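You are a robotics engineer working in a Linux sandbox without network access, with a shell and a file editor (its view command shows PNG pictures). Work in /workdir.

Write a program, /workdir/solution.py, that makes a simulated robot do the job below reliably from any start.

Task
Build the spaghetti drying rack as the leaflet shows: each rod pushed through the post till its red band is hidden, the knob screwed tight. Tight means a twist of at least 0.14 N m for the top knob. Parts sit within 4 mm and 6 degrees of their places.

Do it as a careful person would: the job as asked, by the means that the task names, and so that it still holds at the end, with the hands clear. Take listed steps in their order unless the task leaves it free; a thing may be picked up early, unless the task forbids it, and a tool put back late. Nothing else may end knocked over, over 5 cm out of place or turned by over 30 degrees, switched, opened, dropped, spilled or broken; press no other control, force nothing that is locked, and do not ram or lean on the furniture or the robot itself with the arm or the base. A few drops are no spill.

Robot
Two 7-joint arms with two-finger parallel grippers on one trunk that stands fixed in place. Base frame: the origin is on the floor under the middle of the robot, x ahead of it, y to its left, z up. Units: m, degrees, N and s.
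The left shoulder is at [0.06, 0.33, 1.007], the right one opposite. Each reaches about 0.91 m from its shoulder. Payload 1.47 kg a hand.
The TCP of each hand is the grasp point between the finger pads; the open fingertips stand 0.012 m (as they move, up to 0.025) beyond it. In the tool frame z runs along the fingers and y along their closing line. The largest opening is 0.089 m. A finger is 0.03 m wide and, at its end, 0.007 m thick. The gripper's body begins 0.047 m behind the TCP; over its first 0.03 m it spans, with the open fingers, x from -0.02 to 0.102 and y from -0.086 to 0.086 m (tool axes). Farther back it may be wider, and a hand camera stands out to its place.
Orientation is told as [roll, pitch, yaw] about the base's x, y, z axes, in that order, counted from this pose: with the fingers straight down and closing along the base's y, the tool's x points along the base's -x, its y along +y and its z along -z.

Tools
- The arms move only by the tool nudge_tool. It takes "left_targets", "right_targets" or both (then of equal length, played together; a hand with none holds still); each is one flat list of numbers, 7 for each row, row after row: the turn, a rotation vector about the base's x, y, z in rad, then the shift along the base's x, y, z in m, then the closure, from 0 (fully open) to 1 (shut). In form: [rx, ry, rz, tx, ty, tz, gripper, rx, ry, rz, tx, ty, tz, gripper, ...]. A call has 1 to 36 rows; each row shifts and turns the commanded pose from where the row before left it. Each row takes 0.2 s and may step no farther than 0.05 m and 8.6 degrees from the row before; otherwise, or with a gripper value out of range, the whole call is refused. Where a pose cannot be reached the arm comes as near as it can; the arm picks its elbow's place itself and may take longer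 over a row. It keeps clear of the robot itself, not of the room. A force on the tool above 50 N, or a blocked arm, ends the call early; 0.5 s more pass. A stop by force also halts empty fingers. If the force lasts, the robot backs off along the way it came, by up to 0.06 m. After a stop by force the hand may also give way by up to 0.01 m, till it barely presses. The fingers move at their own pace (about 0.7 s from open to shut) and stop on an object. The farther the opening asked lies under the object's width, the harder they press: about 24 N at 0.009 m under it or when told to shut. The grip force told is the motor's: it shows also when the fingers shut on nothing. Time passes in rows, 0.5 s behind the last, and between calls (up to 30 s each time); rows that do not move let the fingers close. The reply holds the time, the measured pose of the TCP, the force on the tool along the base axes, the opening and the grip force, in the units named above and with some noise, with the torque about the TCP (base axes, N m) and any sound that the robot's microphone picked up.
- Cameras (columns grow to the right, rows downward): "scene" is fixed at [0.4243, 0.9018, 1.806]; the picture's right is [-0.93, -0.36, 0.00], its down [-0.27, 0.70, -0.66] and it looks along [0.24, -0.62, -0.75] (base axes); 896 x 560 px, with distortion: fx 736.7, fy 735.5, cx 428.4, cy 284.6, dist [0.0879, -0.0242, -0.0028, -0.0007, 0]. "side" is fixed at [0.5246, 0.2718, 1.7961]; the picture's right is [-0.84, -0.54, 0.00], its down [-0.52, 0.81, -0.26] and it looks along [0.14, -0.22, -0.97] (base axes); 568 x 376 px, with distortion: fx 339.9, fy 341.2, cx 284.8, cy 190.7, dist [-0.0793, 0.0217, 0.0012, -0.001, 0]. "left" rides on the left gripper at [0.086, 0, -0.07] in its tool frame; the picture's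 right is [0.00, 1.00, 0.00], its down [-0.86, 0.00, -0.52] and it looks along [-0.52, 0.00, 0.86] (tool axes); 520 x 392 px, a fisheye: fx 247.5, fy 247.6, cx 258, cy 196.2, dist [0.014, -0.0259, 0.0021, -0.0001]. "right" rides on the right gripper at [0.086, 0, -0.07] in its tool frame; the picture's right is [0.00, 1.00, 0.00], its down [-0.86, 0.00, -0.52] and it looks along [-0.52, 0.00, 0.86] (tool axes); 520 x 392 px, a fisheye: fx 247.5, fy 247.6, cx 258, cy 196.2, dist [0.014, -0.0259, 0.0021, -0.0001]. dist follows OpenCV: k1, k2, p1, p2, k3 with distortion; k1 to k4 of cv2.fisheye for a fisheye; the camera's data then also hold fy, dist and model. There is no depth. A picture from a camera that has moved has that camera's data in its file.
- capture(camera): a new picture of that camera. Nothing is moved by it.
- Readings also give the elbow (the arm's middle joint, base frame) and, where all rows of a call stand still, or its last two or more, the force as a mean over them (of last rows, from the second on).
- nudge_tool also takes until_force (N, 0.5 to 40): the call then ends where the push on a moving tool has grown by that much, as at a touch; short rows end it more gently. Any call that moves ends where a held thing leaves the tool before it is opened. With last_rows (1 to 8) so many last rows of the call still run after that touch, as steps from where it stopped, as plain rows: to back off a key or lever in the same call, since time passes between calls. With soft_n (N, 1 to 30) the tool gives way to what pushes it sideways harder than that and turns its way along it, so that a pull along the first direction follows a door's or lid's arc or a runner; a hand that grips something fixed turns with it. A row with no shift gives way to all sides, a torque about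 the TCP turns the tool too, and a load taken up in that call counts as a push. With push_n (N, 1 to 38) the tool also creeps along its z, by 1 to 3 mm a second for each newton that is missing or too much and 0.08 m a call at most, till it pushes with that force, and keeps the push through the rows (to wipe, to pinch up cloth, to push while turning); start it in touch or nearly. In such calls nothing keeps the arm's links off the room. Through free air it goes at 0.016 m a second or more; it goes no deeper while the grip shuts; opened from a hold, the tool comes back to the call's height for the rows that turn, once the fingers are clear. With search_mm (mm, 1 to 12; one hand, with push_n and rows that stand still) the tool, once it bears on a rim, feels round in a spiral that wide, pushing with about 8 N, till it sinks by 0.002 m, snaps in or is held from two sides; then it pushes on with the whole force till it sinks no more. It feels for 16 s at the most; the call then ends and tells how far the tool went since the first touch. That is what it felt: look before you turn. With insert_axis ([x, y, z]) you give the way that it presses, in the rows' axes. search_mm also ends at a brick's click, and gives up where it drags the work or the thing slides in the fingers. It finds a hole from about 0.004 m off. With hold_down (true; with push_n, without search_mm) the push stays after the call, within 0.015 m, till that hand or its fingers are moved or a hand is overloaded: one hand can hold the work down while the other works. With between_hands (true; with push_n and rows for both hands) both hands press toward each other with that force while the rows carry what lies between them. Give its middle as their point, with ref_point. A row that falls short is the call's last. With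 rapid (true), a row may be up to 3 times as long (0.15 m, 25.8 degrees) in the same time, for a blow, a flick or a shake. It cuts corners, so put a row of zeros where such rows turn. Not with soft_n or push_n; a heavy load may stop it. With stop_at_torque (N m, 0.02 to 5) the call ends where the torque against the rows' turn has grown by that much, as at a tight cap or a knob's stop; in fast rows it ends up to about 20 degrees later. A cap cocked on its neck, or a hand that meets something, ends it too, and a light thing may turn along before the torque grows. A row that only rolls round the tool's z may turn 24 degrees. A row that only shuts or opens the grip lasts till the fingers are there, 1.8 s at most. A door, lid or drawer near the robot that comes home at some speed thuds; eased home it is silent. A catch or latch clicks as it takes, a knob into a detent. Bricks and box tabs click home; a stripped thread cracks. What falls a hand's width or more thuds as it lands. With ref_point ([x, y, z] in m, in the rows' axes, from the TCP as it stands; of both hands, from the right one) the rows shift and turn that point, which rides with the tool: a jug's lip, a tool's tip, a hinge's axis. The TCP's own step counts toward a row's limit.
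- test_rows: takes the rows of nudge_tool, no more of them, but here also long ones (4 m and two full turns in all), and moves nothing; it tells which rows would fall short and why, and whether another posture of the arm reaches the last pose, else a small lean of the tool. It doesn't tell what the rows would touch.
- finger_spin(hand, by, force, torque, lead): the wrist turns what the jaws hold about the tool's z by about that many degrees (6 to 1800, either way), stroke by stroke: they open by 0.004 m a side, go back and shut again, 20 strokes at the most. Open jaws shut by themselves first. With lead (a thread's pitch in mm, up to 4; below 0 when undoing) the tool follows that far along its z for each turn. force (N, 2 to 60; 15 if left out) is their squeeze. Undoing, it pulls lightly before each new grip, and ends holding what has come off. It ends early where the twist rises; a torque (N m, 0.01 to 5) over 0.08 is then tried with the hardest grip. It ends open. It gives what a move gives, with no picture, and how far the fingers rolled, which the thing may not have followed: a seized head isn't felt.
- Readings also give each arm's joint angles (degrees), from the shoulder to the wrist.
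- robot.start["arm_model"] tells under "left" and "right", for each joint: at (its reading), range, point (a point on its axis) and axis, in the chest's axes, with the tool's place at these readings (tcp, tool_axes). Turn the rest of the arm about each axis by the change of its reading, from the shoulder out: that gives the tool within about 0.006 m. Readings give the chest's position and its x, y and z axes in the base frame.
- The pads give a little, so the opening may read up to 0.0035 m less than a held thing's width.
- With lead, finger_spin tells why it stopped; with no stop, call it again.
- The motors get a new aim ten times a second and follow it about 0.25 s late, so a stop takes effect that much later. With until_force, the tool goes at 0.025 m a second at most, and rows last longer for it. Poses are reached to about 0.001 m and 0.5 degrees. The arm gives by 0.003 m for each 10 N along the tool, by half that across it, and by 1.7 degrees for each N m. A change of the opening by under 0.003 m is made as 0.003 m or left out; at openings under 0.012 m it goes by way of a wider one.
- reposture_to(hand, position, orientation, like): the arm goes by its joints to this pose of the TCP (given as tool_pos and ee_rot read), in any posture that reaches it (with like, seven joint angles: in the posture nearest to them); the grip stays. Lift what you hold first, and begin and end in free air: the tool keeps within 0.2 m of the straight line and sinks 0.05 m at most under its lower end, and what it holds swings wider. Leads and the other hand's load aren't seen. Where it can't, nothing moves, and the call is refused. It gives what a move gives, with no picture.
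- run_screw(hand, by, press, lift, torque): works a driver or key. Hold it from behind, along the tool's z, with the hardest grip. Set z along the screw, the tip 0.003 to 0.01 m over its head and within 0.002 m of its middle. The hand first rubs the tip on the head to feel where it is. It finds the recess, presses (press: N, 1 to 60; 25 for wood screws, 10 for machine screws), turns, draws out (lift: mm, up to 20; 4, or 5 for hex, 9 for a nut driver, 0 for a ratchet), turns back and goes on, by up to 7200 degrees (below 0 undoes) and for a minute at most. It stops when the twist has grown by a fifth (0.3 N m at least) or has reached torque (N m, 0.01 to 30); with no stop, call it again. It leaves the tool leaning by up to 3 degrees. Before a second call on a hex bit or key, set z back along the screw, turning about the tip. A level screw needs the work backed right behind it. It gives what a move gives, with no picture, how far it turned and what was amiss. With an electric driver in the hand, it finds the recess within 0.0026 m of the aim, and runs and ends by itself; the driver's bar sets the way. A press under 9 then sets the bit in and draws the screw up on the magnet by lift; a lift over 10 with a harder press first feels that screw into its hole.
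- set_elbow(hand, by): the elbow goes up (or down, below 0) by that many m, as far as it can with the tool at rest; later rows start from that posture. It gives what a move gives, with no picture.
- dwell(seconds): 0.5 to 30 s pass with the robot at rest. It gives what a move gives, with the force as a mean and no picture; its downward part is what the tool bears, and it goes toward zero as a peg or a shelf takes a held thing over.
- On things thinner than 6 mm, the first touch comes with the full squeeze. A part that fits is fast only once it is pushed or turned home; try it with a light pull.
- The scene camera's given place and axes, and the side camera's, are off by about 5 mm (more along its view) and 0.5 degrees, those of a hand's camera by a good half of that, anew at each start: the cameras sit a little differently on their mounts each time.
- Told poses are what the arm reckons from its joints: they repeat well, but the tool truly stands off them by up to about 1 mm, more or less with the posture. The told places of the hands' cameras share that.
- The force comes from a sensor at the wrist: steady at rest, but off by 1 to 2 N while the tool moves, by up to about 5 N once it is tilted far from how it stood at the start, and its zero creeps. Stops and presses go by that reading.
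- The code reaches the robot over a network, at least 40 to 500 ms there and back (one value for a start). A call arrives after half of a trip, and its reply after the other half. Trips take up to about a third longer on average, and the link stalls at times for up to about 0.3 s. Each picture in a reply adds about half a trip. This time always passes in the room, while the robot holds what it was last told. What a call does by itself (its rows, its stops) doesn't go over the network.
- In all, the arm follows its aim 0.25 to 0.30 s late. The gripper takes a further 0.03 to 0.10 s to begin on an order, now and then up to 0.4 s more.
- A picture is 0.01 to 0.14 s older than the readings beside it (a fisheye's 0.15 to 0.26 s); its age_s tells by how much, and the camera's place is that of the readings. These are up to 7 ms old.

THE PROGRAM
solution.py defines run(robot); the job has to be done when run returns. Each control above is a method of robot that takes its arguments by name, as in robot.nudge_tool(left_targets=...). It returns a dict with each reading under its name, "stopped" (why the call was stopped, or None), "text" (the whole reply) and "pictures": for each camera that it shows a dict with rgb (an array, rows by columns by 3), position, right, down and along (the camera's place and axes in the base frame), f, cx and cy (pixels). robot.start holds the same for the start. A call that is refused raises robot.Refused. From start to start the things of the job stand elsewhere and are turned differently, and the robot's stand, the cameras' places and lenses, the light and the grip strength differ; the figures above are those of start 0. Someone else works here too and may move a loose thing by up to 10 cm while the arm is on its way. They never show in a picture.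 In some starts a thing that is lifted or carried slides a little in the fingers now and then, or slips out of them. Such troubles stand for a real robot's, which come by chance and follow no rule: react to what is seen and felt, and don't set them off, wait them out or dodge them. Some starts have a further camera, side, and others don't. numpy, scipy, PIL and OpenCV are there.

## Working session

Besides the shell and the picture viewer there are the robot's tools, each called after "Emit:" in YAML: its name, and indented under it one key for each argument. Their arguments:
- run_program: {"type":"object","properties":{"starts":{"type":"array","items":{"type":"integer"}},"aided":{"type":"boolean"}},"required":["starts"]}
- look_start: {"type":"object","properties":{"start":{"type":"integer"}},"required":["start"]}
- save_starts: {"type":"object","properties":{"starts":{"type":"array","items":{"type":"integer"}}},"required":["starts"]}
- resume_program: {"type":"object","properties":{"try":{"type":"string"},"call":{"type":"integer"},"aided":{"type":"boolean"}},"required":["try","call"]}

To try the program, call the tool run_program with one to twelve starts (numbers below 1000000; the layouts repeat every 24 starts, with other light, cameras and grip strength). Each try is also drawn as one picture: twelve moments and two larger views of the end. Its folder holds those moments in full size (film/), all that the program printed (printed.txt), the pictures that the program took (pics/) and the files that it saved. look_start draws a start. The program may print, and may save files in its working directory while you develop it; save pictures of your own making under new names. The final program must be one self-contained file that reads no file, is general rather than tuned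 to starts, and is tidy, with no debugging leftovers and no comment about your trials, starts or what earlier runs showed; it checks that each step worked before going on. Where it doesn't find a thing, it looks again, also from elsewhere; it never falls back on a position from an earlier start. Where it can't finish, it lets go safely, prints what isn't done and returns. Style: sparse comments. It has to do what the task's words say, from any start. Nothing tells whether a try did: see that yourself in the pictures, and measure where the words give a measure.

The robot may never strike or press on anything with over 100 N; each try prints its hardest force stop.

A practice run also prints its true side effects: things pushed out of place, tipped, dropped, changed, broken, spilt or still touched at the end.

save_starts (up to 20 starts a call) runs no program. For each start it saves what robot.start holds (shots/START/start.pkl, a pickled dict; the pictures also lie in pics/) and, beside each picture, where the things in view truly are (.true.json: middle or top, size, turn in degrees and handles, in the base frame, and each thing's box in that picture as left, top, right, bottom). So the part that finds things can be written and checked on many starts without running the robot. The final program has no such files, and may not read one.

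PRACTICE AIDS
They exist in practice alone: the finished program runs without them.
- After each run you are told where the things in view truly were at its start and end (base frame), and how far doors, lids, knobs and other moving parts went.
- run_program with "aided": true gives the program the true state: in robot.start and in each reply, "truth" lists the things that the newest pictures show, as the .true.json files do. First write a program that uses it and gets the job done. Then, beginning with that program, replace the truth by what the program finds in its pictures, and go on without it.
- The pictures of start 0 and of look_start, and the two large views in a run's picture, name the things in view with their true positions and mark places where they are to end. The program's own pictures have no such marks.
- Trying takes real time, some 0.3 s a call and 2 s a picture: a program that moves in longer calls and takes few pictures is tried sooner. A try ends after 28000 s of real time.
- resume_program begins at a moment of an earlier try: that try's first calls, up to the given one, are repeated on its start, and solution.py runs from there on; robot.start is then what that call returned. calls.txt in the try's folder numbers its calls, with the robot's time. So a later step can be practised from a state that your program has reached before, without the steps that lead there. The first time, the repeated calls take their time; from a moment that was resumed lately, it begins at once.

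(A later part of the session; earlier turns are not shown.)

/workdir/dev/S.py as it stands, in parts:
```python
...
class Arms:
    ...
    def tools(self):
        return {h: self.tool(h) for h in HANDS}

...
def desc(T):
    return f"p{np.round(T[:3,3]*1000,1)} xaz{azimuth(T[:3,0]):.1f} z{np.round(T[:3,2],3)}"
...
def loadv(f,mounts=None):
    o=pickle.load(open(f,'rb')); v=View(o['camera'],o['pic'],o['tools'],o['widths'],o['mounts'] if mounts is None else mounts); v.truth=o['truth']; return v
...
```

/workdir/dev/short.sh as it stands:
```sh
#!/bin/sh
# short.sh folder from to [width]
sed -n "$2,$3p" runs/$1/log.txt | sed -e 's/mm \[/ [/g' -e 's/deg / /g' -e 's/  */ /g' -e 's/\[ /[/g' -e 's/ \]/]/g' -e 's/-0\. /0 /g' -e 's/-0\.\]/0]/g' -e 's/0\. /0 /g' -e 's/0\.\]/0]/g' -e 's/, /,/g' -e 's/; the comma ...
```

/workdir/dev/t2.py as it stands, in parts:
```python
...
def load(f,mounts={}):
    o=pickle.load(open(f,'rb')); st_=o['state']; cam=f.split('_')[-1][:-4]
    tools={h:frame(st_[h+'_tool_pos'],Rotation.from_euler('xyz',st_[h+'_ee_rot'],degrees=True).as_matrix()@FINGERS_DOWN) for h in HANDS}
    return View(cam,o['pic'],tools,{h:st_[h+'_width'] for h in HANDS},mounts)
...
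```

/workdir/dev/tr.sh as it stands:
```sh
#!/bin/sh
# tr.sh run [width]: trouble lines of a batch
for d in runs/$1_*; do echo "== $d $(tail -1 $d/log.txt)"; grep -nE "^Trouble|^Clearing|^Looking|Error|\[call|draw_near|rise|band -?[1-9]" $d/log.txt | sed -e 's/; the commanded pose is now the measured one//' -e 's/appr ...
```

Emit:
run_program:
  starts: [144,145,146,147,148,149,150,151,152,153,154,163]
  aided: false

```text
start 144: the program ran to its end; ended at 1330 s after 730 calls; force stops 0; side effects: none; picture: runs/033_start144/film.png
truly, at the start (base frame, m): lower foot middle [0.714, 0.094, 0.754], turned -84.0 degrees; upper foot middle [0.732, 0.325, 0.762], turned 0.0 degrees; rack post middle [0.701, 0.421, 0.766], turned -90.0 degrees; drying rod middle [0.671, -0.12, 0.766], turned 13.0 degrees; drying rod middle [0.677, -0.148, 0.766], turned 13.0 degrees; drying rod middle [0.684, -0.176, 0.766], turned 13.0 degrees; drying rod middle [0.69, -0.205, 0.766], turned 13.0 degrees; drying rod middle [0.697, -0.234, 0.766], turned 13.0 degrees; drying rod middle [0.703, -0.261, 0.766], turned 13.0 degrees; drying rod middle [0.71, -0.289, 0.766], turned 13.0 degrees; drying rod middle [0.716, -0.319, 0.766], turned 13.0 degrees; drying rod middle [0.723, -0.346, 0.766], turned 13.0 degrees; top knob middle [0.542, 0.214, 0.758], turned 117.0 degrees; rod board middle [0.697, -0.233, 0.753], turned -77.0 degrees
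truly, at the end (base frame, m): lower foot middle [0.612, 0.108, 0.754], turned -177.0 degrees; upper foot middle [0.612, 0.108, 0.754], turned 93.0 degrees; rack post middle [0.612, 0.108, 0.903], turned 4.0 degrees; drying rod middle [0.611, 0.108, 0.866], turned -76.0 degrees; drying rod middle [0.612, 0.108, 0.887], turned -56.0 degrees; drying rod middle [0.611, 0.109, 0.908], turned -35.0 degrees; drying rod middle [0.612, 0.108, 0.929], turned -14.0 degrees; drying rod middle [0.611, 0.109, 0.95], turned 5.0 degrees; drying rod middle [0.612, 0.109, 0.971], turned 24.0 degrees; drying rod middle [0.612, 0.109, 0.992], turned 43.0 degrees; drying rod middle [0.612, 0.108, 1.013], turned 63.0 degrees; drying rod middle [0.612, 0.108, 1.034], turned 84.0 degrees; top knob middle [0.612, 0.108, 1.072], turned 68.0 degrees; rod board middle [0.695, -0.231, 0.753], turned -78.0 degrees; post board middle [0.7, 0.369, 0.751], turned -90.0 degrees
The rack is built and the knob is tight.

start 145: the program ran to its end; ended at 1407 s after 801 calls; force stops 0; side effects: none; picture: runs/033_start145/film.png
truly, at the start (base frame, m): lower foot middle [0.726, 0.092, 0.754], turned -91.0 degrees; upper foot middle [0.761, 0.287, 0.762], turned -11.0 degrees; rack post middle [0.701, 0.421, 0.766], turned -90.0 degrees; drying rod middle [0.72, -0.084, 0.766], turned -3.0 degrees; drying rod middle [0.719, -0.113, 0.766], turned -3.0 degrees; drying rod middle [0.717, -0.142, 0.766], turned -3.0 degrees; drying rod middle [0.716, -0.171, 0.766], turned -3.0 degrees; drying rod middle [0.715, -0.201, 0.766], turned -3.0 degrees; drying rod middle [0.713, -0.229, 0.766], turned -3.0 degrees; drying rod middle [0.712, -0.258, 0.766], turned -3.0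 degrees; drying rod middle [0.711, -0.288, 0.766], turned -3.0 degrees; drying rod middle [0.709, -0.316, 0.766], turned -3.0 degrees; top knob middle [0.551, 0.281, 0.766], turned 70.0 degrees; rod board middle [0.715, -0.201, 0.753], turned -93.0 degrees; post board middle [0.7, 0.37, 0.751], turned -90.0 degrees
truly, at the end (base frame, m): lower foot middle [0.593, 0.115, 0.754], turned 3.0 degrees; upper foot middle [0.593, 0.114, 0.754], turned 93.0 degrees; rack post middle [0.593, 0.114, 0.903], turned 4.0 degrees; drying rod middle [0.593, 0.114, 0.866], turned -75.0 degrees; drying rod middle [0.593, 0.115, 0.887], turned -55.0 degrees; drying rod middle [0.592, 0.115, 0.908], turned -35.0 degrees; drying rod middle [0.594, 0.114, 0.929], turned -15.0 degrees; drying rod middle [0.593, 0.114, 0.95], turned 5.0 degrees; drying rod middle [0.592, 0.114, 0.971], turned 24.0 degrees; drying rod middle [0.594, 0.116, 0.992], turned 44.0 degrees; drying rod middle [0.594, 0.116, 1.013], turned 63.0 degrees; drying rod middle [0.593, 0.116, 1.034], turned 84.0 degrees; top knob middle [0.593, 0.114, 1.072], turned 68.0 degrees; post board middle [0.7, 0.37, 0.751], turned -90.0 degrees; rod board middle [0.714, -0.196, 0.753], turned -94.0 degrees
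The rack is built and the knob is tight.

start 146: the program ran to its end; ended at 1091 s after 630 calls; force stops 0; side effects: none; picture: runs/033_start146/film.png
truly, at the start (base frame, m): lower foot middle [0.719, 0.102, 0.754], turned -101.0 degrees; upper foot middle [0.722, 0.329, 0.762], turned 1.0 degrees; rack post middle [0.689, 0.425, 0.766], turned -89.0 degrees; drying rod middle [0.721, -0.115, 0.766], turned -18.0 degrees; drying rod middle [0.712, -0.143, 0.766], turned -18.0 degrees; drying rod middle [0.704, -0.17, 0.766], turned -18.0 degrees; drying rod middle [0.695, -0.198, 0.766], turned -18.0 degrees; drying rod middle [0.686, -0.227, 0.766], turned -18.0 degrees; drying rod middle [0.677, -0.253, 0.766], turned -18.0 degrees; drying rod middle [0.668, -0.281, 0.766], turned -18.0 degrees; drying rod middle [0.659, -0.31, 0.766], turned -18.0 degrees; drying rod middle [0.651, -0.336, 0.766], turned -18.0 degrees; top knob middle [0.547, 0.326, 0.766], turned -179.0 degrees; rod board middle [0.686, -0.226, 0.753], turned -108.0 degrees
truly, at the end (base frame, m): lower foot middle [0.589, 0.118, 0.754], turned -2.0 degrees; upper foot middle [0.59, 0.118, 0.754], turned 88.0 degrees; rack post middle [0.59, 0.118, 0.903], turned -2.0 degrees; drying rod middle [0.59, 0.117, 0.866], turned -83.0 degrees; drying rod middle [0.589, 0.119, 0.887], turned -64.0 degrees; drying rod middle [0.59, 0.118, 0.908], turned -43.0 degrees; drying rod middle [0.59, 0.118, 0.929], turned -23.0 degrees; drying rod middle [0.591, 0.118, 0.95], turned -3.0 degrees; drying rod middle [0.591, 0.119, 0.971], turned 17.0 degrees; drying rod middle [0.59, 0.118, 0.992], turned 37.0 degrees; drying rod middle [0.59, 0.119, 1.013], turned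 57.0 degrees; drying rod middle [0.59, 0.12, 1.034], turned 78.0 degrees; top knob middle [0.59, 0.118, 1.072], turned -177.0 degrees; post board middle [0.689, 0.373, 0.751], turned -89.0 degrees; rod board middle [0.685, -0.225, 0.753], turned -108.0 degrees
truly, parts that move: brown carton left bottom flap turns from 90 (shut) to 0 (open) degrees: 0 at the start, 0 to 0 on the way, 0 at the end; brown carton back bottom flap turns from 90 (shut) to 0 (open) degrees: 0 at the start, 0 to 0 on the way, 0 at the end
The rack is built and the knob is tight.

start 147: the program ran to its end; ended at 1127 s after 635 calls; force stops 0; side effects: none; picture: runs/033_start147/film.png
truly, at the start (base frame, m): lower foot middle [0.735, 0.121, 0.754], turned -75.0 degrees; upper foot middle [0.726, 0.328, 0.762], turned 3.0 degrees; rack post middle [0.69, 0.423, 0.766], turned -87.0 degrees; drying rod middle [0.742, -0.136, 0.766], turned -11.0 degrees; drying rod middle [0.737, -0.165, 0.766], turned -11.0 degrees; drying rod middle [0.732, -0.193, 0.766], turned -11.0 degrees; drying rod middle [0.726, -0.222, 0.766], turned -11.0 degrees; drying rod middle [0.721, -0.252, 0.766], turned -11.0 degrees; drying rod middle [0.715, -0.279, 0.766], turned -11.0 degrees; drying rod middle [0.71, -0.307, 0.766], turned -11.0 degrees; drying rod middle [0.705, -0.337, 0.766], turned -11.0 degrees; drying rod middle [0.699, -0.364, 0.766], turned -11.0 degrees; top knob middle [0.524, 0.339, 0.766], turned 123.0 degrees; post board middle [0.692, 0.372, 0.751], turned -87.0 degrees; rod board middle [0.721, -0.251, 0.753], turned -101.0 degrees
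truly, at the end (base frame, m): lower foot middle [0.6, 0.109, 0.754], turned -175.0 degrees; upper foot middle [0.6, 0.109, 0.754], turned 95.0 degrees; rack post middle [0.6, 0.109, 0.903], turned 6.0 degrees; drying rod middle [0.6, 0.108, 0.866], turned -75.0 degrees; drying rod middle [0.599, 0.11, 0.887], turned -55.0 degrees; drying rod middle [0.599, 0.109, 0.908], turned -35.0 degrees; drying rod middle [0.599, 0.109, 0.929], turned -15.0 degrees; drying rod middle [0.599, 0.109, 0.95], turned 5.0 degrees; drying rod middle [0.599, 0.108, 0.971], turned 25.0 degrees; drying rod middle [0.599, 0.108, 0.992], turned 45.0 degrees; drying rod middle [0.6, 0.108, 1.013], turned 65.0 degrees; drying rod middle [0.6, 0.109, 1.034], turned 86.0 degrees; top knob middle [0.6, 0.109, 1.072], turned 127.0 degrees; post board middle [0.692, 0.372, 0.751], turned -87.0 degrees; rod board middle [0.719, -0.254, 0.753], turned -100.0 degrees
truly, parts that move: brown carton back bottom flap turns from 90 (shut) to 0 (open) degrees: 0 at the start, 0 to 0 on the way, 0 at the end
The rack is built and the knob is tight.

start 148: the program ran to its end; ended at 1617 s after 792 calls; force stops 0; side effects: none; picture: runs/033_start148/film.png
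truly, at the start (base frame, m): lower foot middle [0.704, 0.117, 0.754], turned -111.0 degrees; upper foot middle [0.732, 0.325, 0.762], turned 0.0 degrees; rack post middle [0.701, 0.421, 0.766], turned -90.0 degrees; drying rod middle [0.632, -0.151, 0.766], turned 15.0 degrees; drying rod middle [0.639, -0.179, 0.766], turned 15.0 degrees; drying rod middle [0.647, -0.207, 0.766], turned 15.0 degrees; drying rod middle [0.654, -0.235, 0.766], turned 15.0 degrees; drying rod middle [0.662, -0.265, 0.766], turned 15.0 degrees; drying rod middle [0.669, -0.291, 0.766], turned 15.0 degrees; drying rod middle [0.677, -0.319, 0.766], turned 15.0 degrees; drying rod middle [0.685, -0.349, 0.766], turned 15.0 degrees; drying rod middle [0.692, -0.375, 0.766], turned 15.0 degrees; top knob middle [0.534, 0.354, 0.766], turned -74.0 degrees; post board middle [0.7, 0.37, 0.751], turned -90.0 degrees
truly, at the end (base frame, m): lower foot middle [0.581, 0.114, 0.754], turned 2.0 degrees; upper foot middle [0.581, 0.114, 0.754], turned 93.0 degrees; rack post middle [0.582, 0.114, 0.903], turned 3.0 degrees; drying rod middle [0.581, 0.115, 0.866], turned -79.0 degrees; drying rod middle [0.581, 0.114, 0.887], turned -59.0 degrees; drying rod middle [0.581, 0.114, 0.908], turned -38.0 degrees; drying rod middle [0.581, 0.114, 0.929], turned -18.0 degrees; drying rod middle [0.582, 0.114, 0.95], turned 1.0 degrees; drying rod middle [0.582, 0.114, 0.971], turned 21.0 degrees; drying rod middle [0.583, 0.115, 0.992], turned 41.0 degrees; drying rod middle [0.582, 0.115, 1.013], turned 62.0 degrees; drying rod middle [0.581, 0.114, 1.034], turned 82.0 degrees; top knob middle [0.582, 0.114, 1.072], turned -72.0 degrees; rod board middle [0.66, -0.262, 0.753], turned -75.0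 degrees; post board middle [0.7, 0.37, 0.751], turned -90.0 degrees
The rack is built and the knob is tight.

start 149: the program ran to its end; ended at 1190 s after 637 calls; force stops 0; side effects: none; picture: runs/033_start149/film.png
truly, at the start (base frame, m): lower foot middle [0.737, -0.006, 0.754], turned -111.0 degrees; upper foot middle [0.73, 0.224, 0.762], turned -1.0 degrees; rack post middle [0.701, 0.321, 0.766], turned -91.0 degrees; drying rod middle [0.733, -0.22, 0.766], turned -13.0 degrees; drying rod middle [0.727, -0.248, 0.766], turned -13.0 degrees; drying rod middle [0.72, -0.276, 0.766], turned -13.0 degrees; drying rod middle [0.714, -0.305, 0.766], turned -13.0 degrees; drying rod middle [0.707, -0.334, 0.766], turned -13.0 degrees; drying rod middle [0.701, -0.361, 0.766], turned -13.0 degrees; drying rod middle [0.695, -0.39, 0.766], turned -13.0 degrees; drying rod middle [0.688, -0.419, 0.766], turned -13.0 degrees; drying rod middle [0.682, -0.446, 0.766], turned -13.0 degrees; top knob middle [0.564, 0.27, 0.766], turned 159.0 degrees; post board middle [0.7, 0.27, 0.751], turned -91.0 degrees
truly, at the end (base frame, m): lower foot middle [0.584, 0.042, 0.754], turned 4.0 degrees; upper foot middle [0.584, 0.042, 0.754], turned 94.0 degrees; rack post middle [0.584, 0.042, 0.903], turned 4.0 degrees; drying rod middle [0.584, 0.043, 0.866], turned -77.0 degrees; drying rod middle [0.584, 0.042, 0.887], turned -56.0 degrees; drying rod middle [0.584, 0.043, 0.908], turned -36.0 degrees; drying rod middle [0.584, 0.042, 0.929], turned -16.0 degrees; drying rod middle [0.583, 0.042, 0.95], turned 4.0 degrees; drying rod middle [0.583, 0.042, 0.971], turned 24.0 degrees; drying rod middle [0.584, 0.042, 0.992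], turned 44.0 degrees; drying rod middle [0.584, 0.042, 1.013], turned 63.0 degrees; drying rod middle [0.584, 0.043, 1.034], turned 83.0 degrees; top knob middle [0.584, 0.042, 1.072], turned 160.0 degrees; rod board middle [0.706, -0.334, 0.753], turned -102.0 degrees; post board middle [0.7, 0.27, 0.751], turned -91.0 degrees
The rack is built and the knob is tight.

start 150: the program ran to its end; ended at 1378 s after 709 calls; force stops 0; side effects: none; picture: runs/033_start150/film.png
truly, at the start (base frame, m): lower foot middle [0.727, 0.044, 0.754], turned -85.0 degrees; upper foot middle [0.729, 0.27, 0.762], turned 1.0 degrees; rack post middle [0.695, 0.366, 0.766], turned -89.0 degrees; drying rod middle [0.728, -0.159, 0.766], turned -2.0 degrees; drying rod middle [0.727, -0.188, 0.766], turned -2.0 degrees; drying rod middle [0.726, -0.217, 0.766], turned -2.0 degrees; drying rod middle [0.725, -0.246, 0.766], turned -2.0 degrees; drying rod middle [0.724, -0.276, 0.766], turned -2.0 degrees; drying rod middle [0.723, -0.304, 0.766], turned -2.0 degrees; drying rod middle [0.722, -0.333, 0.766], turned -2.0 degrees; drying rod middle [0.72, -0.363, 0.766], turned -2.0 degrees; drying rod middle [0.719, -0.391, 0.766], turned -2.0 degrees; top knob middle [0.547, 0.225, 0.766], turned 170.0 degrees; rod board middle [0.724, -0.275, 0.753], turned -92.0 degrees; post board middle [0.696, 0.314, 0.751], turned -89.0 degrees
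truly, at the end (base frame, m): lower foot middle [0.595, 0.052, 0.754], turned -177.0 degrees; upper foot middle [0.595, 0.052, 0.754], turned 93.0 degrees; rack post middle [0.595, 0.052, 0.903], turned 5.0 degrees; drying rod middle [0.595, 0.052, 0.866], turned -75.0 degrees; drying rod middle [0.595, 0.051, 0.887], turned -55.0 degrees; drying rod middle [0.596, 0.051, 0.908], turned -35.0 degrees; drying rod middle [0.596, 0.051, 0.929], turned -15.0 degrees; drying rod middle [0.595, 0.051, 0.95], turned 5.0 degrees; drying rod middle [0.594, 0.051, 0.971], turned 24.0 degrees; drying rod middle [0.595, 0.052, 0.992], turned 44.0 degrees; drying rod middle [0.595, 0.051, 1.013], turned 64.0 degrees; drying rod middle [0.595, 0.053, 1.034], turned 84.0 degrees; top knob middle [0.595, 0.052, 1.072], turned 172.0 degrees; post board middle [0.696, 0.314, 0.751], turned -89.0 degrees; rod board middle [0.723, -0.275, 0.753], turned -92.0 degrees
The rack is built and the knob is tight.

start 151: the program ran to its end; ended at 1179 s after 665 calls; force stops 0; side effects: none; picture: runs/033_start151/film.png
truly, at the start (base frame, m): lower foot middle [0.708, 0.097, 0.754], turned -71.0 degrees; upper foot middle [0.732, 0.325, 0.762], turned 0.0 degrees; rack post middle [0.701, 0.421, 0.766], turned -90.0 degrees; drying rod middle [0.669, -0.147, 0.766], turned 18.0 degrees; drying rod middle [0.678, -0.174, 0.766], turned 18.0 degrees; drying rod middle [0.687, -0.202, 0.766], turned 18.0 degrees; drying rod middle [0.696, -0.23, 0.766], turned 18.0 degrees; drying rod middle [0.705, -0.259, 0.766], turned 18.0 degrees; drying rod middle [0.713, -0.285, 0.766], turned 18.0 degrees; drying rod middle [0.722, -0.313, 0.766], turned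 18.0 degrees; drying rod middle [0.731, -0.342, 0.766], turned 18.0 degrees; drying rod middle [0.739, -0.368, 0.766], turned 18.0 degrees; top knob middle [0.544, 0.208, 0.758], turned 51.0 degrees; tumbler middle [0.416, -0.764, 0.674], turned 180.0 degrees
truly, at the end (base frame, m): lower foot middle [0.606, 0.118, 0.754], turned -177.0 degrees; upper foot middle [0.606, 0.118, 0.754], turned 93.0 degrees; rack post middle [0.606, 0.118, 0.903], turned 4.0 degrees; drying rod middle [0.606, 0.118, 0.866], turned -74.0 degrees; drying rod middle [0.606, 0.118, 0.887], turned -54.0 degrees; drying rod middle [0.605, 0.118, 0.908], turned -34.0 degrees; drying rod middle [0.607, 0.118, 0.929], turned -14.0 degrees; drying rod middle [0.606, 0.118, 0.95], turned 6.0 degrees; drying rod middle [0.606, 0.118, 0.971], turned 25.0 degrees; drying rod middle [0.606, 0.119, 0.992], turned 45.0 degrees; drying rod middle [0.605, 0.117, 1.013], turned 65.0 degrees; drying rod middle [0.606, 0.116, 1.034], turned 86.0 degrees; top knob middle [0.606, 0.118, 1.072], turned -177.0 degrees; post board middle [0.7, 0.37, 0.751], turned -90.0 degrees; rod board middle [0.703, -0.256, 0.753], turned -73.0 degrees
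The rack is built and the knob is tight.

start 152: the program ran to its end; ended at 715 s after 392 calls; force stops 0; side effects: drier knob on the floor; picture: runs/033_start152/film.png
truly, at the start (base frame, m): lower foot middle [0.766, 0.075, 0.754], turned -89.0 degrees; upper foot middle [0.782, 0.275, 0.762], turned 0.0 degrees; rack post middle [0.751, 0.371, 0.766], turned -90.0 degrees; drying rod middle [0.748, -0.166, 0.766], turned -13.0 degrees; drying rod middle [0.742, -0.194, 0.766], turned -13.0 degrees; drying rod middle [0.735, -0.223, 0.766], turned -13.0 degrees; drying rod middle [0.728, -0.251, 0.766], turned -13.0 degrees; drying rod middle [0.721, -0.28, 0.766], turned -13.0 degrees; drying rod middle [0.715, -0.307, 0.766], turned -13.0 degrees; drying rod middle [0.708, -0.335, 0.766], turned -13.0 degrees; drying rod middle [0.701, -0.365, 0.766], turned -13.0 degrees; drying rod middle [0.695, -0.392, 0.766], turned -13.0 degrees; top knob middle [0.607, 0.165, 0.758], turned -42.0 degrees
truly, at the end (base frame, m): lower foot middle [0.766, 0.075, 0.754], turned -89.0 degrees; upper foot middle [0.782, 0.275, 0.762], turned 0.0 degrees; rack post middle [0.751, 0.371, 0.766], turned -90.0 degrees; drying rod middle [0.748, -0.166, 0.766], turned -13.0 degrees; drying rod middle [0.742, -0.194, 0.766], turned -13.0 degrees; drying rod middle [0.735, -0.223, 0.766], turned -13.0 degrees; drying rod middle [0.728, -0.251, 0.766], turned -13.0 degrees; drying rod middle [0.721, -0.28, 0.766], turned -13.0 degrees; drying rod middle [0.715, -0.307, 0.766], turned -13.0 degrees; drying rod middle [0.708, -0.335, 0.766], turned -13.0 degrees; drying rod middle [0.701, -0.365, 0.766], turned -13.0 degrees; drying rod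 middle [0.695, -0.392, 0.766], turned -13.0 degrees; top knob middle [-0.175, 0.345, 0.017], turned 93.0 degrees; rod board middle [0.721, -0.28, 0.753], turned -103.0 degrees; post board middle [0.75, 0.32, 0.751], turned -90.0 degrees
Not done: the lower foot and what follows it.

start 153: the program ran to its end; ended at 1251 s after 631 calls; force stops 0; side effects: none; picture: runs/033_start153/film.png
truly, at the start (base frame, m): lower foot middle [0.733, 0.104, 0.754], turned -107.0 degrees; upper foot middle [0.732, 0.325, 0.762], turned 0.0 degrees; rack post middle [0.701, 0.421, 0.766], turned -90.0 degrees; drying rod middle [0.654, -0.099, 0.766], turned 0.0 degrees; drying rod middle [0.654, -0.128, 0.766], turned 0.0 degrees; drying rod middle [0.654, -0.157, 0.766], turned 0.0 degrees; drying rod middle [0.655, -0.186, 0.766], turned 0.0 degrees; drying rod middle [0.655, -0.217, 0.766], turned 0.0 degrees; drying rod middle [0.655, -0.244, 0.766], turned 0.0 degrees; drying rod middle [0.655, -0.273, 0.766], turned 0.0 degrees; drying rod middle [0.655, -0.304, 0.766], turned 0.0 degrees; drying rod middle [0.656, -0.331, 0.766], turned 0.0 degrees; top knob middle [0.531, 0.334, 0.766], turned -174.0 degrees; rod board middle [0.655, -0.216, 0.753], turned -90.0 degrees
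truly, at the end (base frame, m): lower foot middle [0.598, 0.108, 0.754], turned 0.0 degrees; upper foot middle [0.599, 0.108, 0.754], turned 90.0 degrees; rack post middle [0.599, 0.108, 0.903], turned 1.0 degrees; drying rod middle [0.598, 0.109, 0.866], turned -79.0 degrees; drying rod middle [0.599, 0.108, 0.887], turned -59.0 degrees; drying rod middle [0.598, 0.109, 0.908], turned -39.0 degrees; drying rod middle [0.598, 0.108, 0.929], turned -19.0 degrees; drying rod middle [0.597, 0.108, 0.95], turned 1.0 degrees; drying rod middle [0.598, 0.108, 0.971], turned 21.0 degrees; drying rod middle [0.599, 0.108, 0.992], turned 41.0 degrees; drying rod middle [0.598, 0.107, 1.013], turned 61.0 degrees; drying rod middle [0.599, 0.107, 1.034], turned 81.0 degrees; top knob middle [0.599, 0.108, 1.072], turned -171.0 degrees; rod board middle [0.654, -0.215, 0.753], turned -90.0 degrees; post board middle [0.7, 0.37, 0.751], turned -90.0 degrees
The rack is built and the knob is tight.

start 154: the program ran to its end; ended at 1150 s after 667 calls; force stops 0; side effects: none; picture: runs/033_start154/film.png
truly, at the start (base frame, m): lower foot middle [0.732, 0.002, 0.754], turned -90.0 degrees; upper foot middle [0.732, 0.225, 0.762], turned 0.0 degrees; rack post middle [0.701, 0.321, 0.766], turned -90.0 degrees; drying rod middle [0.638, -0.217, 0.766], turned 11.0 degrees; drying rod middle [0.644, -0.245, 0.766], turned 11.0 degrees; drying rod middle [0.649, -0.274, 0.766], turned 11.0 degrees; drying rod middle [0.655, -0.302, 0.766], turned 11.0 degrees; drying rod middle [0.661, -0.332, 0.766], turned 11.0 degrees; drying rod middle [0.667, -0.359, 0.766], turned 11.0 degrees; drying rod middle [0.672, -0.387, 0.766], turned 11.0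 degrees; drying rod middle [0.678, -0.417, 0.766], turned 11.0 degrees; drying rod middle [0.684, -0.444, 0.766], turned 11.0 degrees; top knob middle [0.567, 0.27, 0.766], turned -83.0 degrees; rod board middle [0.661, -0.331, 0.753], turned -79.0 degrees
truly, at the end (base frame, m): lower foot middle [0.587, 0.033, 0.754], turned 179.0 degrees; upper foot middle [0.587, 0.033, 0.754], turned 89.0 degrees; rack post middle [0.587, 0.033, 0.903], turned 0.0 degrees; drying rod middle [0.587, 0.032, 0.866], turned -82.0 degrees; drying rod middle [0.588, 0.032, 0.887], turned -62.0 degrees; drying rod middle [0.588, 0.032, 0.908], turned -42.0 degrees; drying rod middle [0.588, 0.033, 0.929], turned -22.0 degrees; drying rod middle [0.587, 0.033, 0.95], turned -2.0 degrees; drying rod middle [0.588, 0.033, 0.971], turned 18.0 degrees; drying rod middle [0.589, 0.034, 0.992], turned 38.0 degrees; drying rod middle [0.588, 0.034, 1.013], turned 58.0 degrees; drying rod middle [0.587, 0.034, 1.034], turned 78.0 degrees; top knob middle [0.587, 0.033, 1.072], turned -81.0 degrees; rod board middle [0.659, -0.328, 0.753], turned -79.0 degrees; post board middle [0.7, 0.27, 0.751], turned -90.0 degrees
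The rack is built and the knob is tight.

start 163: the program ran to its end; ended at 1146 s after 617 calls; force stops 0; side effects: none; picture: runs/033_start163/film.png
truly, at the start (base frame, m): lower foot middle [0.767, 0.123, 0.754], turned -97.0 degrees; upper foot middle [0.782, 0.325, 0.762], turned 0.0 degrees; rack post middle [0.751, 0.421, 0.766], turned -90.0 degrees; drying rod middle [0.696, -0.097, 0.766], turned 3.0 degrees; drying rod middle [0.698, -0.126, 0.766], turned 3.0 degrees; drying rod middle [0.699, -0.155, 0.766], turned 3.0 degrees; drying rod middle [0.7, -0.184, 0.766], turned 3.0 degrees; drying rod middle [0.702, -0.215, 0.766], turned 3.0 degrees; drying rod middle [0.703, -0.242, 0.766], turned 3.0 degrees; drying rod middle [0.704, -0.271, 0.766], turned 3.0 degrees; drying rod middle [0.706, -0.302, 0.766], turned 3.0 degrees; drying rod middle [0.707, -0.329, 0.766], turned 3.0 degrees; top knob middle [0.605, 0.348, 0.766], turned 157.0 degrees
truly, at the end (base frame, m): lower foot middle [0.626, 0.127, 0.754], turned 2.0 degrees; upper foot middle [0.627, 0.127, 0.754], turned 91.0 degrees; rack post middle [0.626, 0.127, 0.903], turned 2.0 degrees; drying rod middle [0.626, 0.127, 0.866], turned -79.0 degrees; drying rod middle [0.627, 0.127, 0.887], turned -58.0 degrees; drying rod middle [0.627, 0.127, 0.908], turned -38.0 degrees; drying rod middle [0.625, 0.128, 0.929], turned -17.0 degrees; drying rod middle [0.626, 0.127, 0.95], turned 2.0 degrees; drying rod middle [0.626, 0.127, 0.971], turned 22.0 degrees; drying rod middle [0.627, 0.128, 0.992], turned 41.0 degrees; drying rod middle [0.626, 0.127, 1.013], turned 62.0 degrees; drying rod middle [0.627, 0.127, 1.034], turned 82.0 degrees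; top knob middle [0.626, 0.127, 1.072], turned 158.0 degrees; rod board middle [0.701, -0.21, 0.753], turned -88.0 degrees; post board middle [0.75, 0.37, 0.751], turned -90.0 degrees
The rack is built and the knob is tight.
```

```bash
cd /workdir; sh dev/short.sh 033_start152 1 60 200
```

```text
STEP finding the parts 0.0 call 0
 repose right True [-56,-15,7,119,1,75,130] [39,-49,-33,151,-41,34,23]
 repose left True [60,-21,-22,120,-8,80,-138] [38,-52,-37,151,-41,35,18]
 repose left True [-157,8,156,75,-174,-70,167] [32,-41,-21,117,-16,60,3]
 knob_at 0.57 mid [0.603 0.162 0.761] axis [-0.02 -0.01 -1.]
 knob_at 0.46 mid [0.72 -0.324 0.761] axis [-0.01 -0.99 -0.15]
 repose right True [21,-43,-17,153,-16,27,5] [39,-49,-33,151,-41,34,23]
 repose left True [26,-46,-27,152,-24,29,6] [38,-51,-37,151,-42,35,18]
 repose left True [-164,7,161,75,-173,-70,167] [-40,-40,19,116,36,67,-35]
 knob_at 0.57 mid [0.603 0.161 0.761] axis [-0.02 0 -1.]
 knob_at 0.47 mid [0.72 -0.324 0.761] axis [-0.01 -0.99 -0.16]
STEP the lower foot 204.3 call 45
 site [0.614 0.084 0.7412] room 0.141
 knob_at 0.78 mid [0.607 0.165 0.759] axis [-0.03 0 -1.]
 v21 refit knob 0.89 [1.2 -0.6 -0.5] [0 0 0] err ?
 v22 refit knob 0.90 [-0.2 -0.5 0.2] [0 0 0] err ?
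 feel left 30 went 30.7 False F[-0.1 0 0]
 v23 hold knob 0.79 moved [-0.5 -2.2 0] [-0.3 0.6 0.2] err ? w0.0337
 v24 hold knob 0.81 moved [0.7 -0.1 -0.7] [-0.2 -0.8 0.1] err ? w0.0337
 [call 62 nudge_tool t271.1] stopped in row 4 (left hand): the held thing left the tool ['heard: thud,thud']
Trouble with the lower foot: the left hand did not arrive (stopped in row 4 (left hand): the held thing left the tool).
 feel left 60 went 59.6 False F[0.3 0.2 -0.4]
 knob_at 0.53 mid [0.7 -0.381 0.764] axis [-0.39 -0.92 0.09]
 knob_at 0.53 mid [0.713 -0.323 0.765] axis [0.04 1. 0.08]
 v29 survey [('rod',0.79,'?'),('rod',0.73,'?'),('rod',0.78,'?'),('rod',0.67,'?'),('rod',0.66,'?'),('upp',0.89,'?'),('low',0.82,'?'),('pos',0.79,'?'),('kno',0.52,'?')] rods 10
STEP the lower foot 300.4 call 76
 knob_at 0.53 mid [0.7 -0.381 0.767] axis [0.23 0.97 0.01]
Trouble with the lower foot: the knob is not where it was.
 knob_at 0.49 mid [0.713 -0.323 0.763] axis [0.01 0.99 0.12]
 v40 survey [('rod',0.74,'?'),('upp',0.76,'?'),('low',0.72,'?'),('pos',0.66,'?'),('kno',0.48,'?')] rods 10
STEP the lower foot 372.9 call 102
 knob_at 0.58 mid [0.71 -0.324 0.772] axis [-0.22 -0.97 -0.01]
 draw_near knob [0.71 -0.324 0.772]
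Trouble with the lower foot: the knob lay out of reach.
 knob_at 0.56 mid [0.701 -0.382 0.763] axis [0.24 0.93 -0.29]
 v49 survey [('rod',0.78,'?'),('rod',0.78,'?'),('rod',0.76,'?'),('rod',0.76,'?'),('rod',0.7,'?'),('upp',0.72,'?'),('low',0.72,'?'),('pos',0.63,'?'),('kno',0.57,'?')] rods 10
STEP the lower foot 440.0 call 123
 knob_at 0.61 mid [0.7 -0.381 0.765] axis [-0.25 -0.97 -0.02]
 draw_near knob [0.7 -0.381 0.765]
Trouble with the lower foot: the knob lay out of reach.
 knob_at 0.52 mid [0.713 -0.323 0.764] axis [0 0.99 0.13]
 knob_at 0.40 mid [0.746 -0.177 0.758] axis [0.25 0.88 0.4]
 knob_at 0.50 mid [0.701 -0.381 0.762] axis [0.28 0.92 -0.26]
 v58 survey [('rod',0.79,'?'),('rod',0.79,'?'),('rod',0.78,'?'),('rod',0.76,'?'),('rod',0.68,'?'),('upp',0.69,'?'),('low',0.7,'?'),('pos',0.61,'?'),('kno',0.53,'?')] rods 10
STEP the lower foot 504.8 call 144
 knob_at 0.57 mid [0.71 -0.324 0.772] axis [-0.23 -0.97 -0.02]
 draw_near knob [0.71 -0.324 0.772]
Trouble with the lower foot: the knob lay out of reach.
 knob_at 0.53 mid [0.714 -0.323 0.764] axis [0 0.99 0.13]
 knob_at 0.43 mid [0.744 -0.172 0.758] axis [0.86 -0.51 0.08]
 knob_at 0.57 mid [0.702 -0.381 0.762] axis [0.32 0.9 -0.31]
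 v67 survey [('rod',0.78,'?'),('rod',0.77,'?'),('rod',0.69,'?'),('upp',0.71,'?'),('low',0.72,'?'),('pos',0.61,'?'),('kno',0.58,'?')] rods 10
STEP the lower foot 569.6 call 165
 knob_at 0.59 mid [0.7 -0.381 0.767] axis [0.22 0.97 0.02]
 draw_near knob [0.7 -0.381 0.767]
Trouble with the lower foot: the knob lay out of reach.
 knob_at 0.44 mid [0.746 -0.178 0.757] axis [0.27 0.88 0.38]
 knob_at 0.53 mid [0.701 -0.382 0.763] axis [0.25 0.93 -0.28]
 v76 survey [('rod',0.78,'?'),('rod',0.76,'?'),('rod',0.69,'?'),('upp',0.7,'?'),('low',0.74,'?'),('pos',0.61,'?'),('kno',0.54,'?')] rods 10
STEP the lower foot 633.2 call 186
```

```bash
cd /workdir; sh dev/tr.sh 033 150 7 | grep -v "^==.*XXX" | cut -c1-170
```

```text
== runs/033_start144 real 3664
10:Trouble with the lower foot: the knob is not where it was.
213:  [call 432 t847.2] stopped in row 6 (right hand): the held thing left the tool 
214:Trouble with rod 8: the right hand did not arrive (stopped in row 6 (right hand): the held thing left the tool).
298:  [call 586 finger_spin t1164.1]  ['fingers rolled: 720.0', 'strokes: 5']
299:  [call 588 finger_spin t1215.7]  ['fingers rolled: 720.0', 'strokes: 5']
300:  [call 590 finger_spin t1275.5] the twist at the wrist rose to the torque asked for ['fingers rolled: 672.0', 'strokes: 6', 'stopped: the twist a
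== runs/033_start145 real 3756
18:  [call 49 t145.9]  ['left hand out of reach, : row 1 (row 1: the arm is stretched; short by 0.004 m and 0.0 degrees)'] [29, 74, -32, 23, 31, 86, 1
22:  [call 57 t156.5] stopped in row 6 (left hand): the held thing left the tool 
23:Trouble with the lower foot: the left hand did not arrive (stopped in row 6 (left hand): the held thing left the tool).
27:Trouble with the lower foot: the lower foot is not where it was.
28:  [call 89 t227.9]  ['left hand out of reach, : row 1 (row 1: joint 1, 6 at its end ; short by 0.003 m and 1.0 degrees)'] [-176, -70, 112, 29, -104
177:  band 4
327:  [call 640 finger_spin t1238.3]  ['fingers rolled: 720.0', 'strokes: 5']
== runs/033_start146 real 3011
278:  [call 513 finger_spin t927.6]  ['fingers rolled: 720.0', 'strokes: 5']
279:  [call 515 finger_spin t978.4]  ['fingers rolled: 720.0', 'strokes: 5']
280:  [call 517 finger_spin t1038.2] the twist at the wrist rose to the torque asked for ['fingers rolled: 674.0', 'strokes: 6', 'stopped: the twist a
== runs/033_start147 real 3191
274:  [call 508 finger_spin t963.2]  ['fingers rolled: 720.0', 'strokes: 5']
275:  [call 510 finger_spin t1014.5]  ['fingers rolled: 720.0', 'strokes: 5']
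276:  [call 512 finger_spin t1073.9] the twist at the wrist rose to the torque asked for ['fingers rolled: 669.0', 'strokes: 6', 'stopped: the twist a
== runs/033_start148 real 4004
214:  [call 412 t894.0] stopped in row 4 (right hand): the held thing left the tool 
215:Trouble with rod 9: the right hand did not arrive (stopped in row 4 (right hand): the held thing left the tool).
230:  [call 453 t983.4] stopped in row 6 (right hand): the held thing left the tool 
231:Trouble with rod 9: the right hand did not arrive (stopped in row 6 (right hand): the held thing left the tool).
242:  [call 494 t1084.5] stopped in row 5 (right hand): the held thing left the tool 
243:Trouble with rod 9: the right hand did not arrive (stopped in row 5 (right hand): the held thing left the tool).
316:  [call 637 finger_spin t1435.8]  ['fingers rolled: 720.0', 'strokes: 5']
== runs/033_start149 real 3354
267:  [call 512 finger_spin t1021.5]  ['fingers rolled: 720.0', 'strokes: 6']
268:  [call 514 finger_spin t1074.4]  ['fingers rolled: 720.0', 'strokes: 6']
269:  [call 516 finger_spin t1135.5] the twist at the wrist rose to the torque asked for ['fingers rolled: 710.0', 'strokes: 7', 'stopped: the twist a
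== runs/033_start150 real 3779
279:  [call 535 finger_spin t1200.5]  ['fingers rolled: 720.0', 'strokes: 5']
280:  [call 537 finger_spin t1252.1]  ['fingers rolled: 720.0', 'strokes: 5']
281:  [call 539 finger_spin t1311.9] the twist at the wrist rose to the torque asked for ['fingers rolled: 674.0', 'strokes: 6', 'stopped: the twist a
== runs/033_start151 real 3428
286:  [call 544 finger_spin t1015.7]  ['fingers rolled: 720.0', 'strokes: 5']
287:  [call 546 finger_spin t1067.0]  ['fingers rolled: 720.0', 'strokes: 5']
288:  [call 548 finger_spin t1126.4] the twist at the wrist rose to the torque asked for ['fingers rolled: 672.0', 'strokes: 6', 'stopped: the twist a
== runs/033_start152 real 1293
20:  [call 62 t271.1] stopped in row 4 (left hand): the held thing left the tool ['heard: thud, thud']
21:Trouble with the lower foot: the left hand did not arrive (stopped in row 4 (left hand): the held thing left the tool).
28:Trouble with the lower foot: the knob is not where it was.
33:  draw_near knob [ 0.71  -0.324  0.772]
34:Trouble with the lower foot: the knob lay out of reach.
39:  draw_near knob [ 0.7   -0.381  0.765]
40:Trouble with the lower foot: the knob lay out of reach.
== runs/033_start153 real 3395
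281:  [call 511 finger_spin t1077.4]  ['fingers rolled: 720.0', 'strokes: 5']
282:  [call 513 finger_spin t1129.5]  ['fingers rolled: 720.0', 'strokes: 5']
283:  [call 515 finger_spin t1189.0] the twist at the wrist rose to the torque asked for ['fingers rolled: 672.0', 'strokes: 6', 'stopped: the twist a
== runs/033_start154 real 3056
271:  [call 506 finger_spin t980.0]  ['fingers rolled: 720.0', 'strokes: 5']
272:  [call 508 finger_spin t1031.5]  ['fingers rolled: 720.0', 'strokes: 5']
273:  [call 510 finger_spin t1090.7] the twist at the wrist rose to the torque asked for ['fingers rolled: 672.0', 'strokes: 6', 'stopped: the twist a
== runs/033_start163 real 3239
263:  [call 493 finger_spin t978.8]  ['fingers rolled: 720.0', 'strokes: 6']
264:  [call 495 finger_spin t1032.5]  ['fingers rolled: 720.0', 'strokes: 6']
265:  [call 497 finger_spin t1092.5] the twist at the wrist rose to the torque asked for ['fingers rolled: 701.0', 'strokes: 7', 'stopped: the twist a
```

```bash
cd /workdir; sed -n 52,68p runs/033_start152/calls.txt | cut -c1-220; cat dev/pv.py; cd dev; python3 - <<'EOF'
from S import *
for n in (22,23,24,25):
    v=loadv(f'../runs/033_start152/v{n:03d}.pkl'); print(n,v.camera,desc(v.tools['left']),v.widths)
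S_=pickle.load(open('../runs/033_start152/s204.pkl','rb')); print(S_['table_edge'],S_['table'])
EOF
python3 pv.py 520 033_start152:22 033_start152:23 033_start152:24
```

```text
52 46.6 s test_rows
53 47.0 s test_rows
54 47.4 s test_rows
55 50.4 s nudge_tool
56 51.0 s capture
57 51.6 s test_rows
58 54.7 s nudge_tool
59 57.4 s nudge_tool
60 64.0 s reposture_to
61 64.3 s test_rows
62 67.0 s nudge_tool
63 67.4 s test_rows
64 71.7 s nudge_tool
65 72.3 s capture
66 72.9 s test_rows
67 77.8 s nudge_tool
68 78.4 s capture
import sys,pickle,cv2,numpy as np
ims=[]
for a in sys.argv[2:]:
    r,n=a.split(':'); o=pickle.load(open(f'/workdir/runs/{r}/v{int(n):03d}.pkl','rb')); im=o['pic']['rgb'][...,2::-1]
    w=int(sys.argv[1]); im=cv2.resize(np.ascontiguousarray(im),(w,w*392//520),interpolation=cv2.INTER_AREA); cv2.putText(im,a[-7:]+' '+o['camera'],(4,14),0,.45,(0,255,255)); ims.append(im)
cv2.imwrite('/workdir/dev/v/a.png',np.hstack(ims))
22 left p[619.3 166.1 808.7] xaz-0.1 z[-0.452 -0.003 -0.892] {'left': 0.0601, 'right': 0.0889}
23 left p[619.1 167.  813.4] xaz-0.1 z[-0.452 -0.003 -0.892] {'left': 0.0337, 'right': 0.0889}
24 left p[569.4 453.1 810.7] xaz0.1 z[ 0.886  0.005 -0.463] {'left': 0.0337, 'right': 0.0889}
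25 left p[ 470.1  330.7 1070.1] xaz-10.1 z[ 0.66  -0.112 -0.743] {'left': 0.0889, 'right': 0.0889}
0.5270000000000001 0.741170329523063
```

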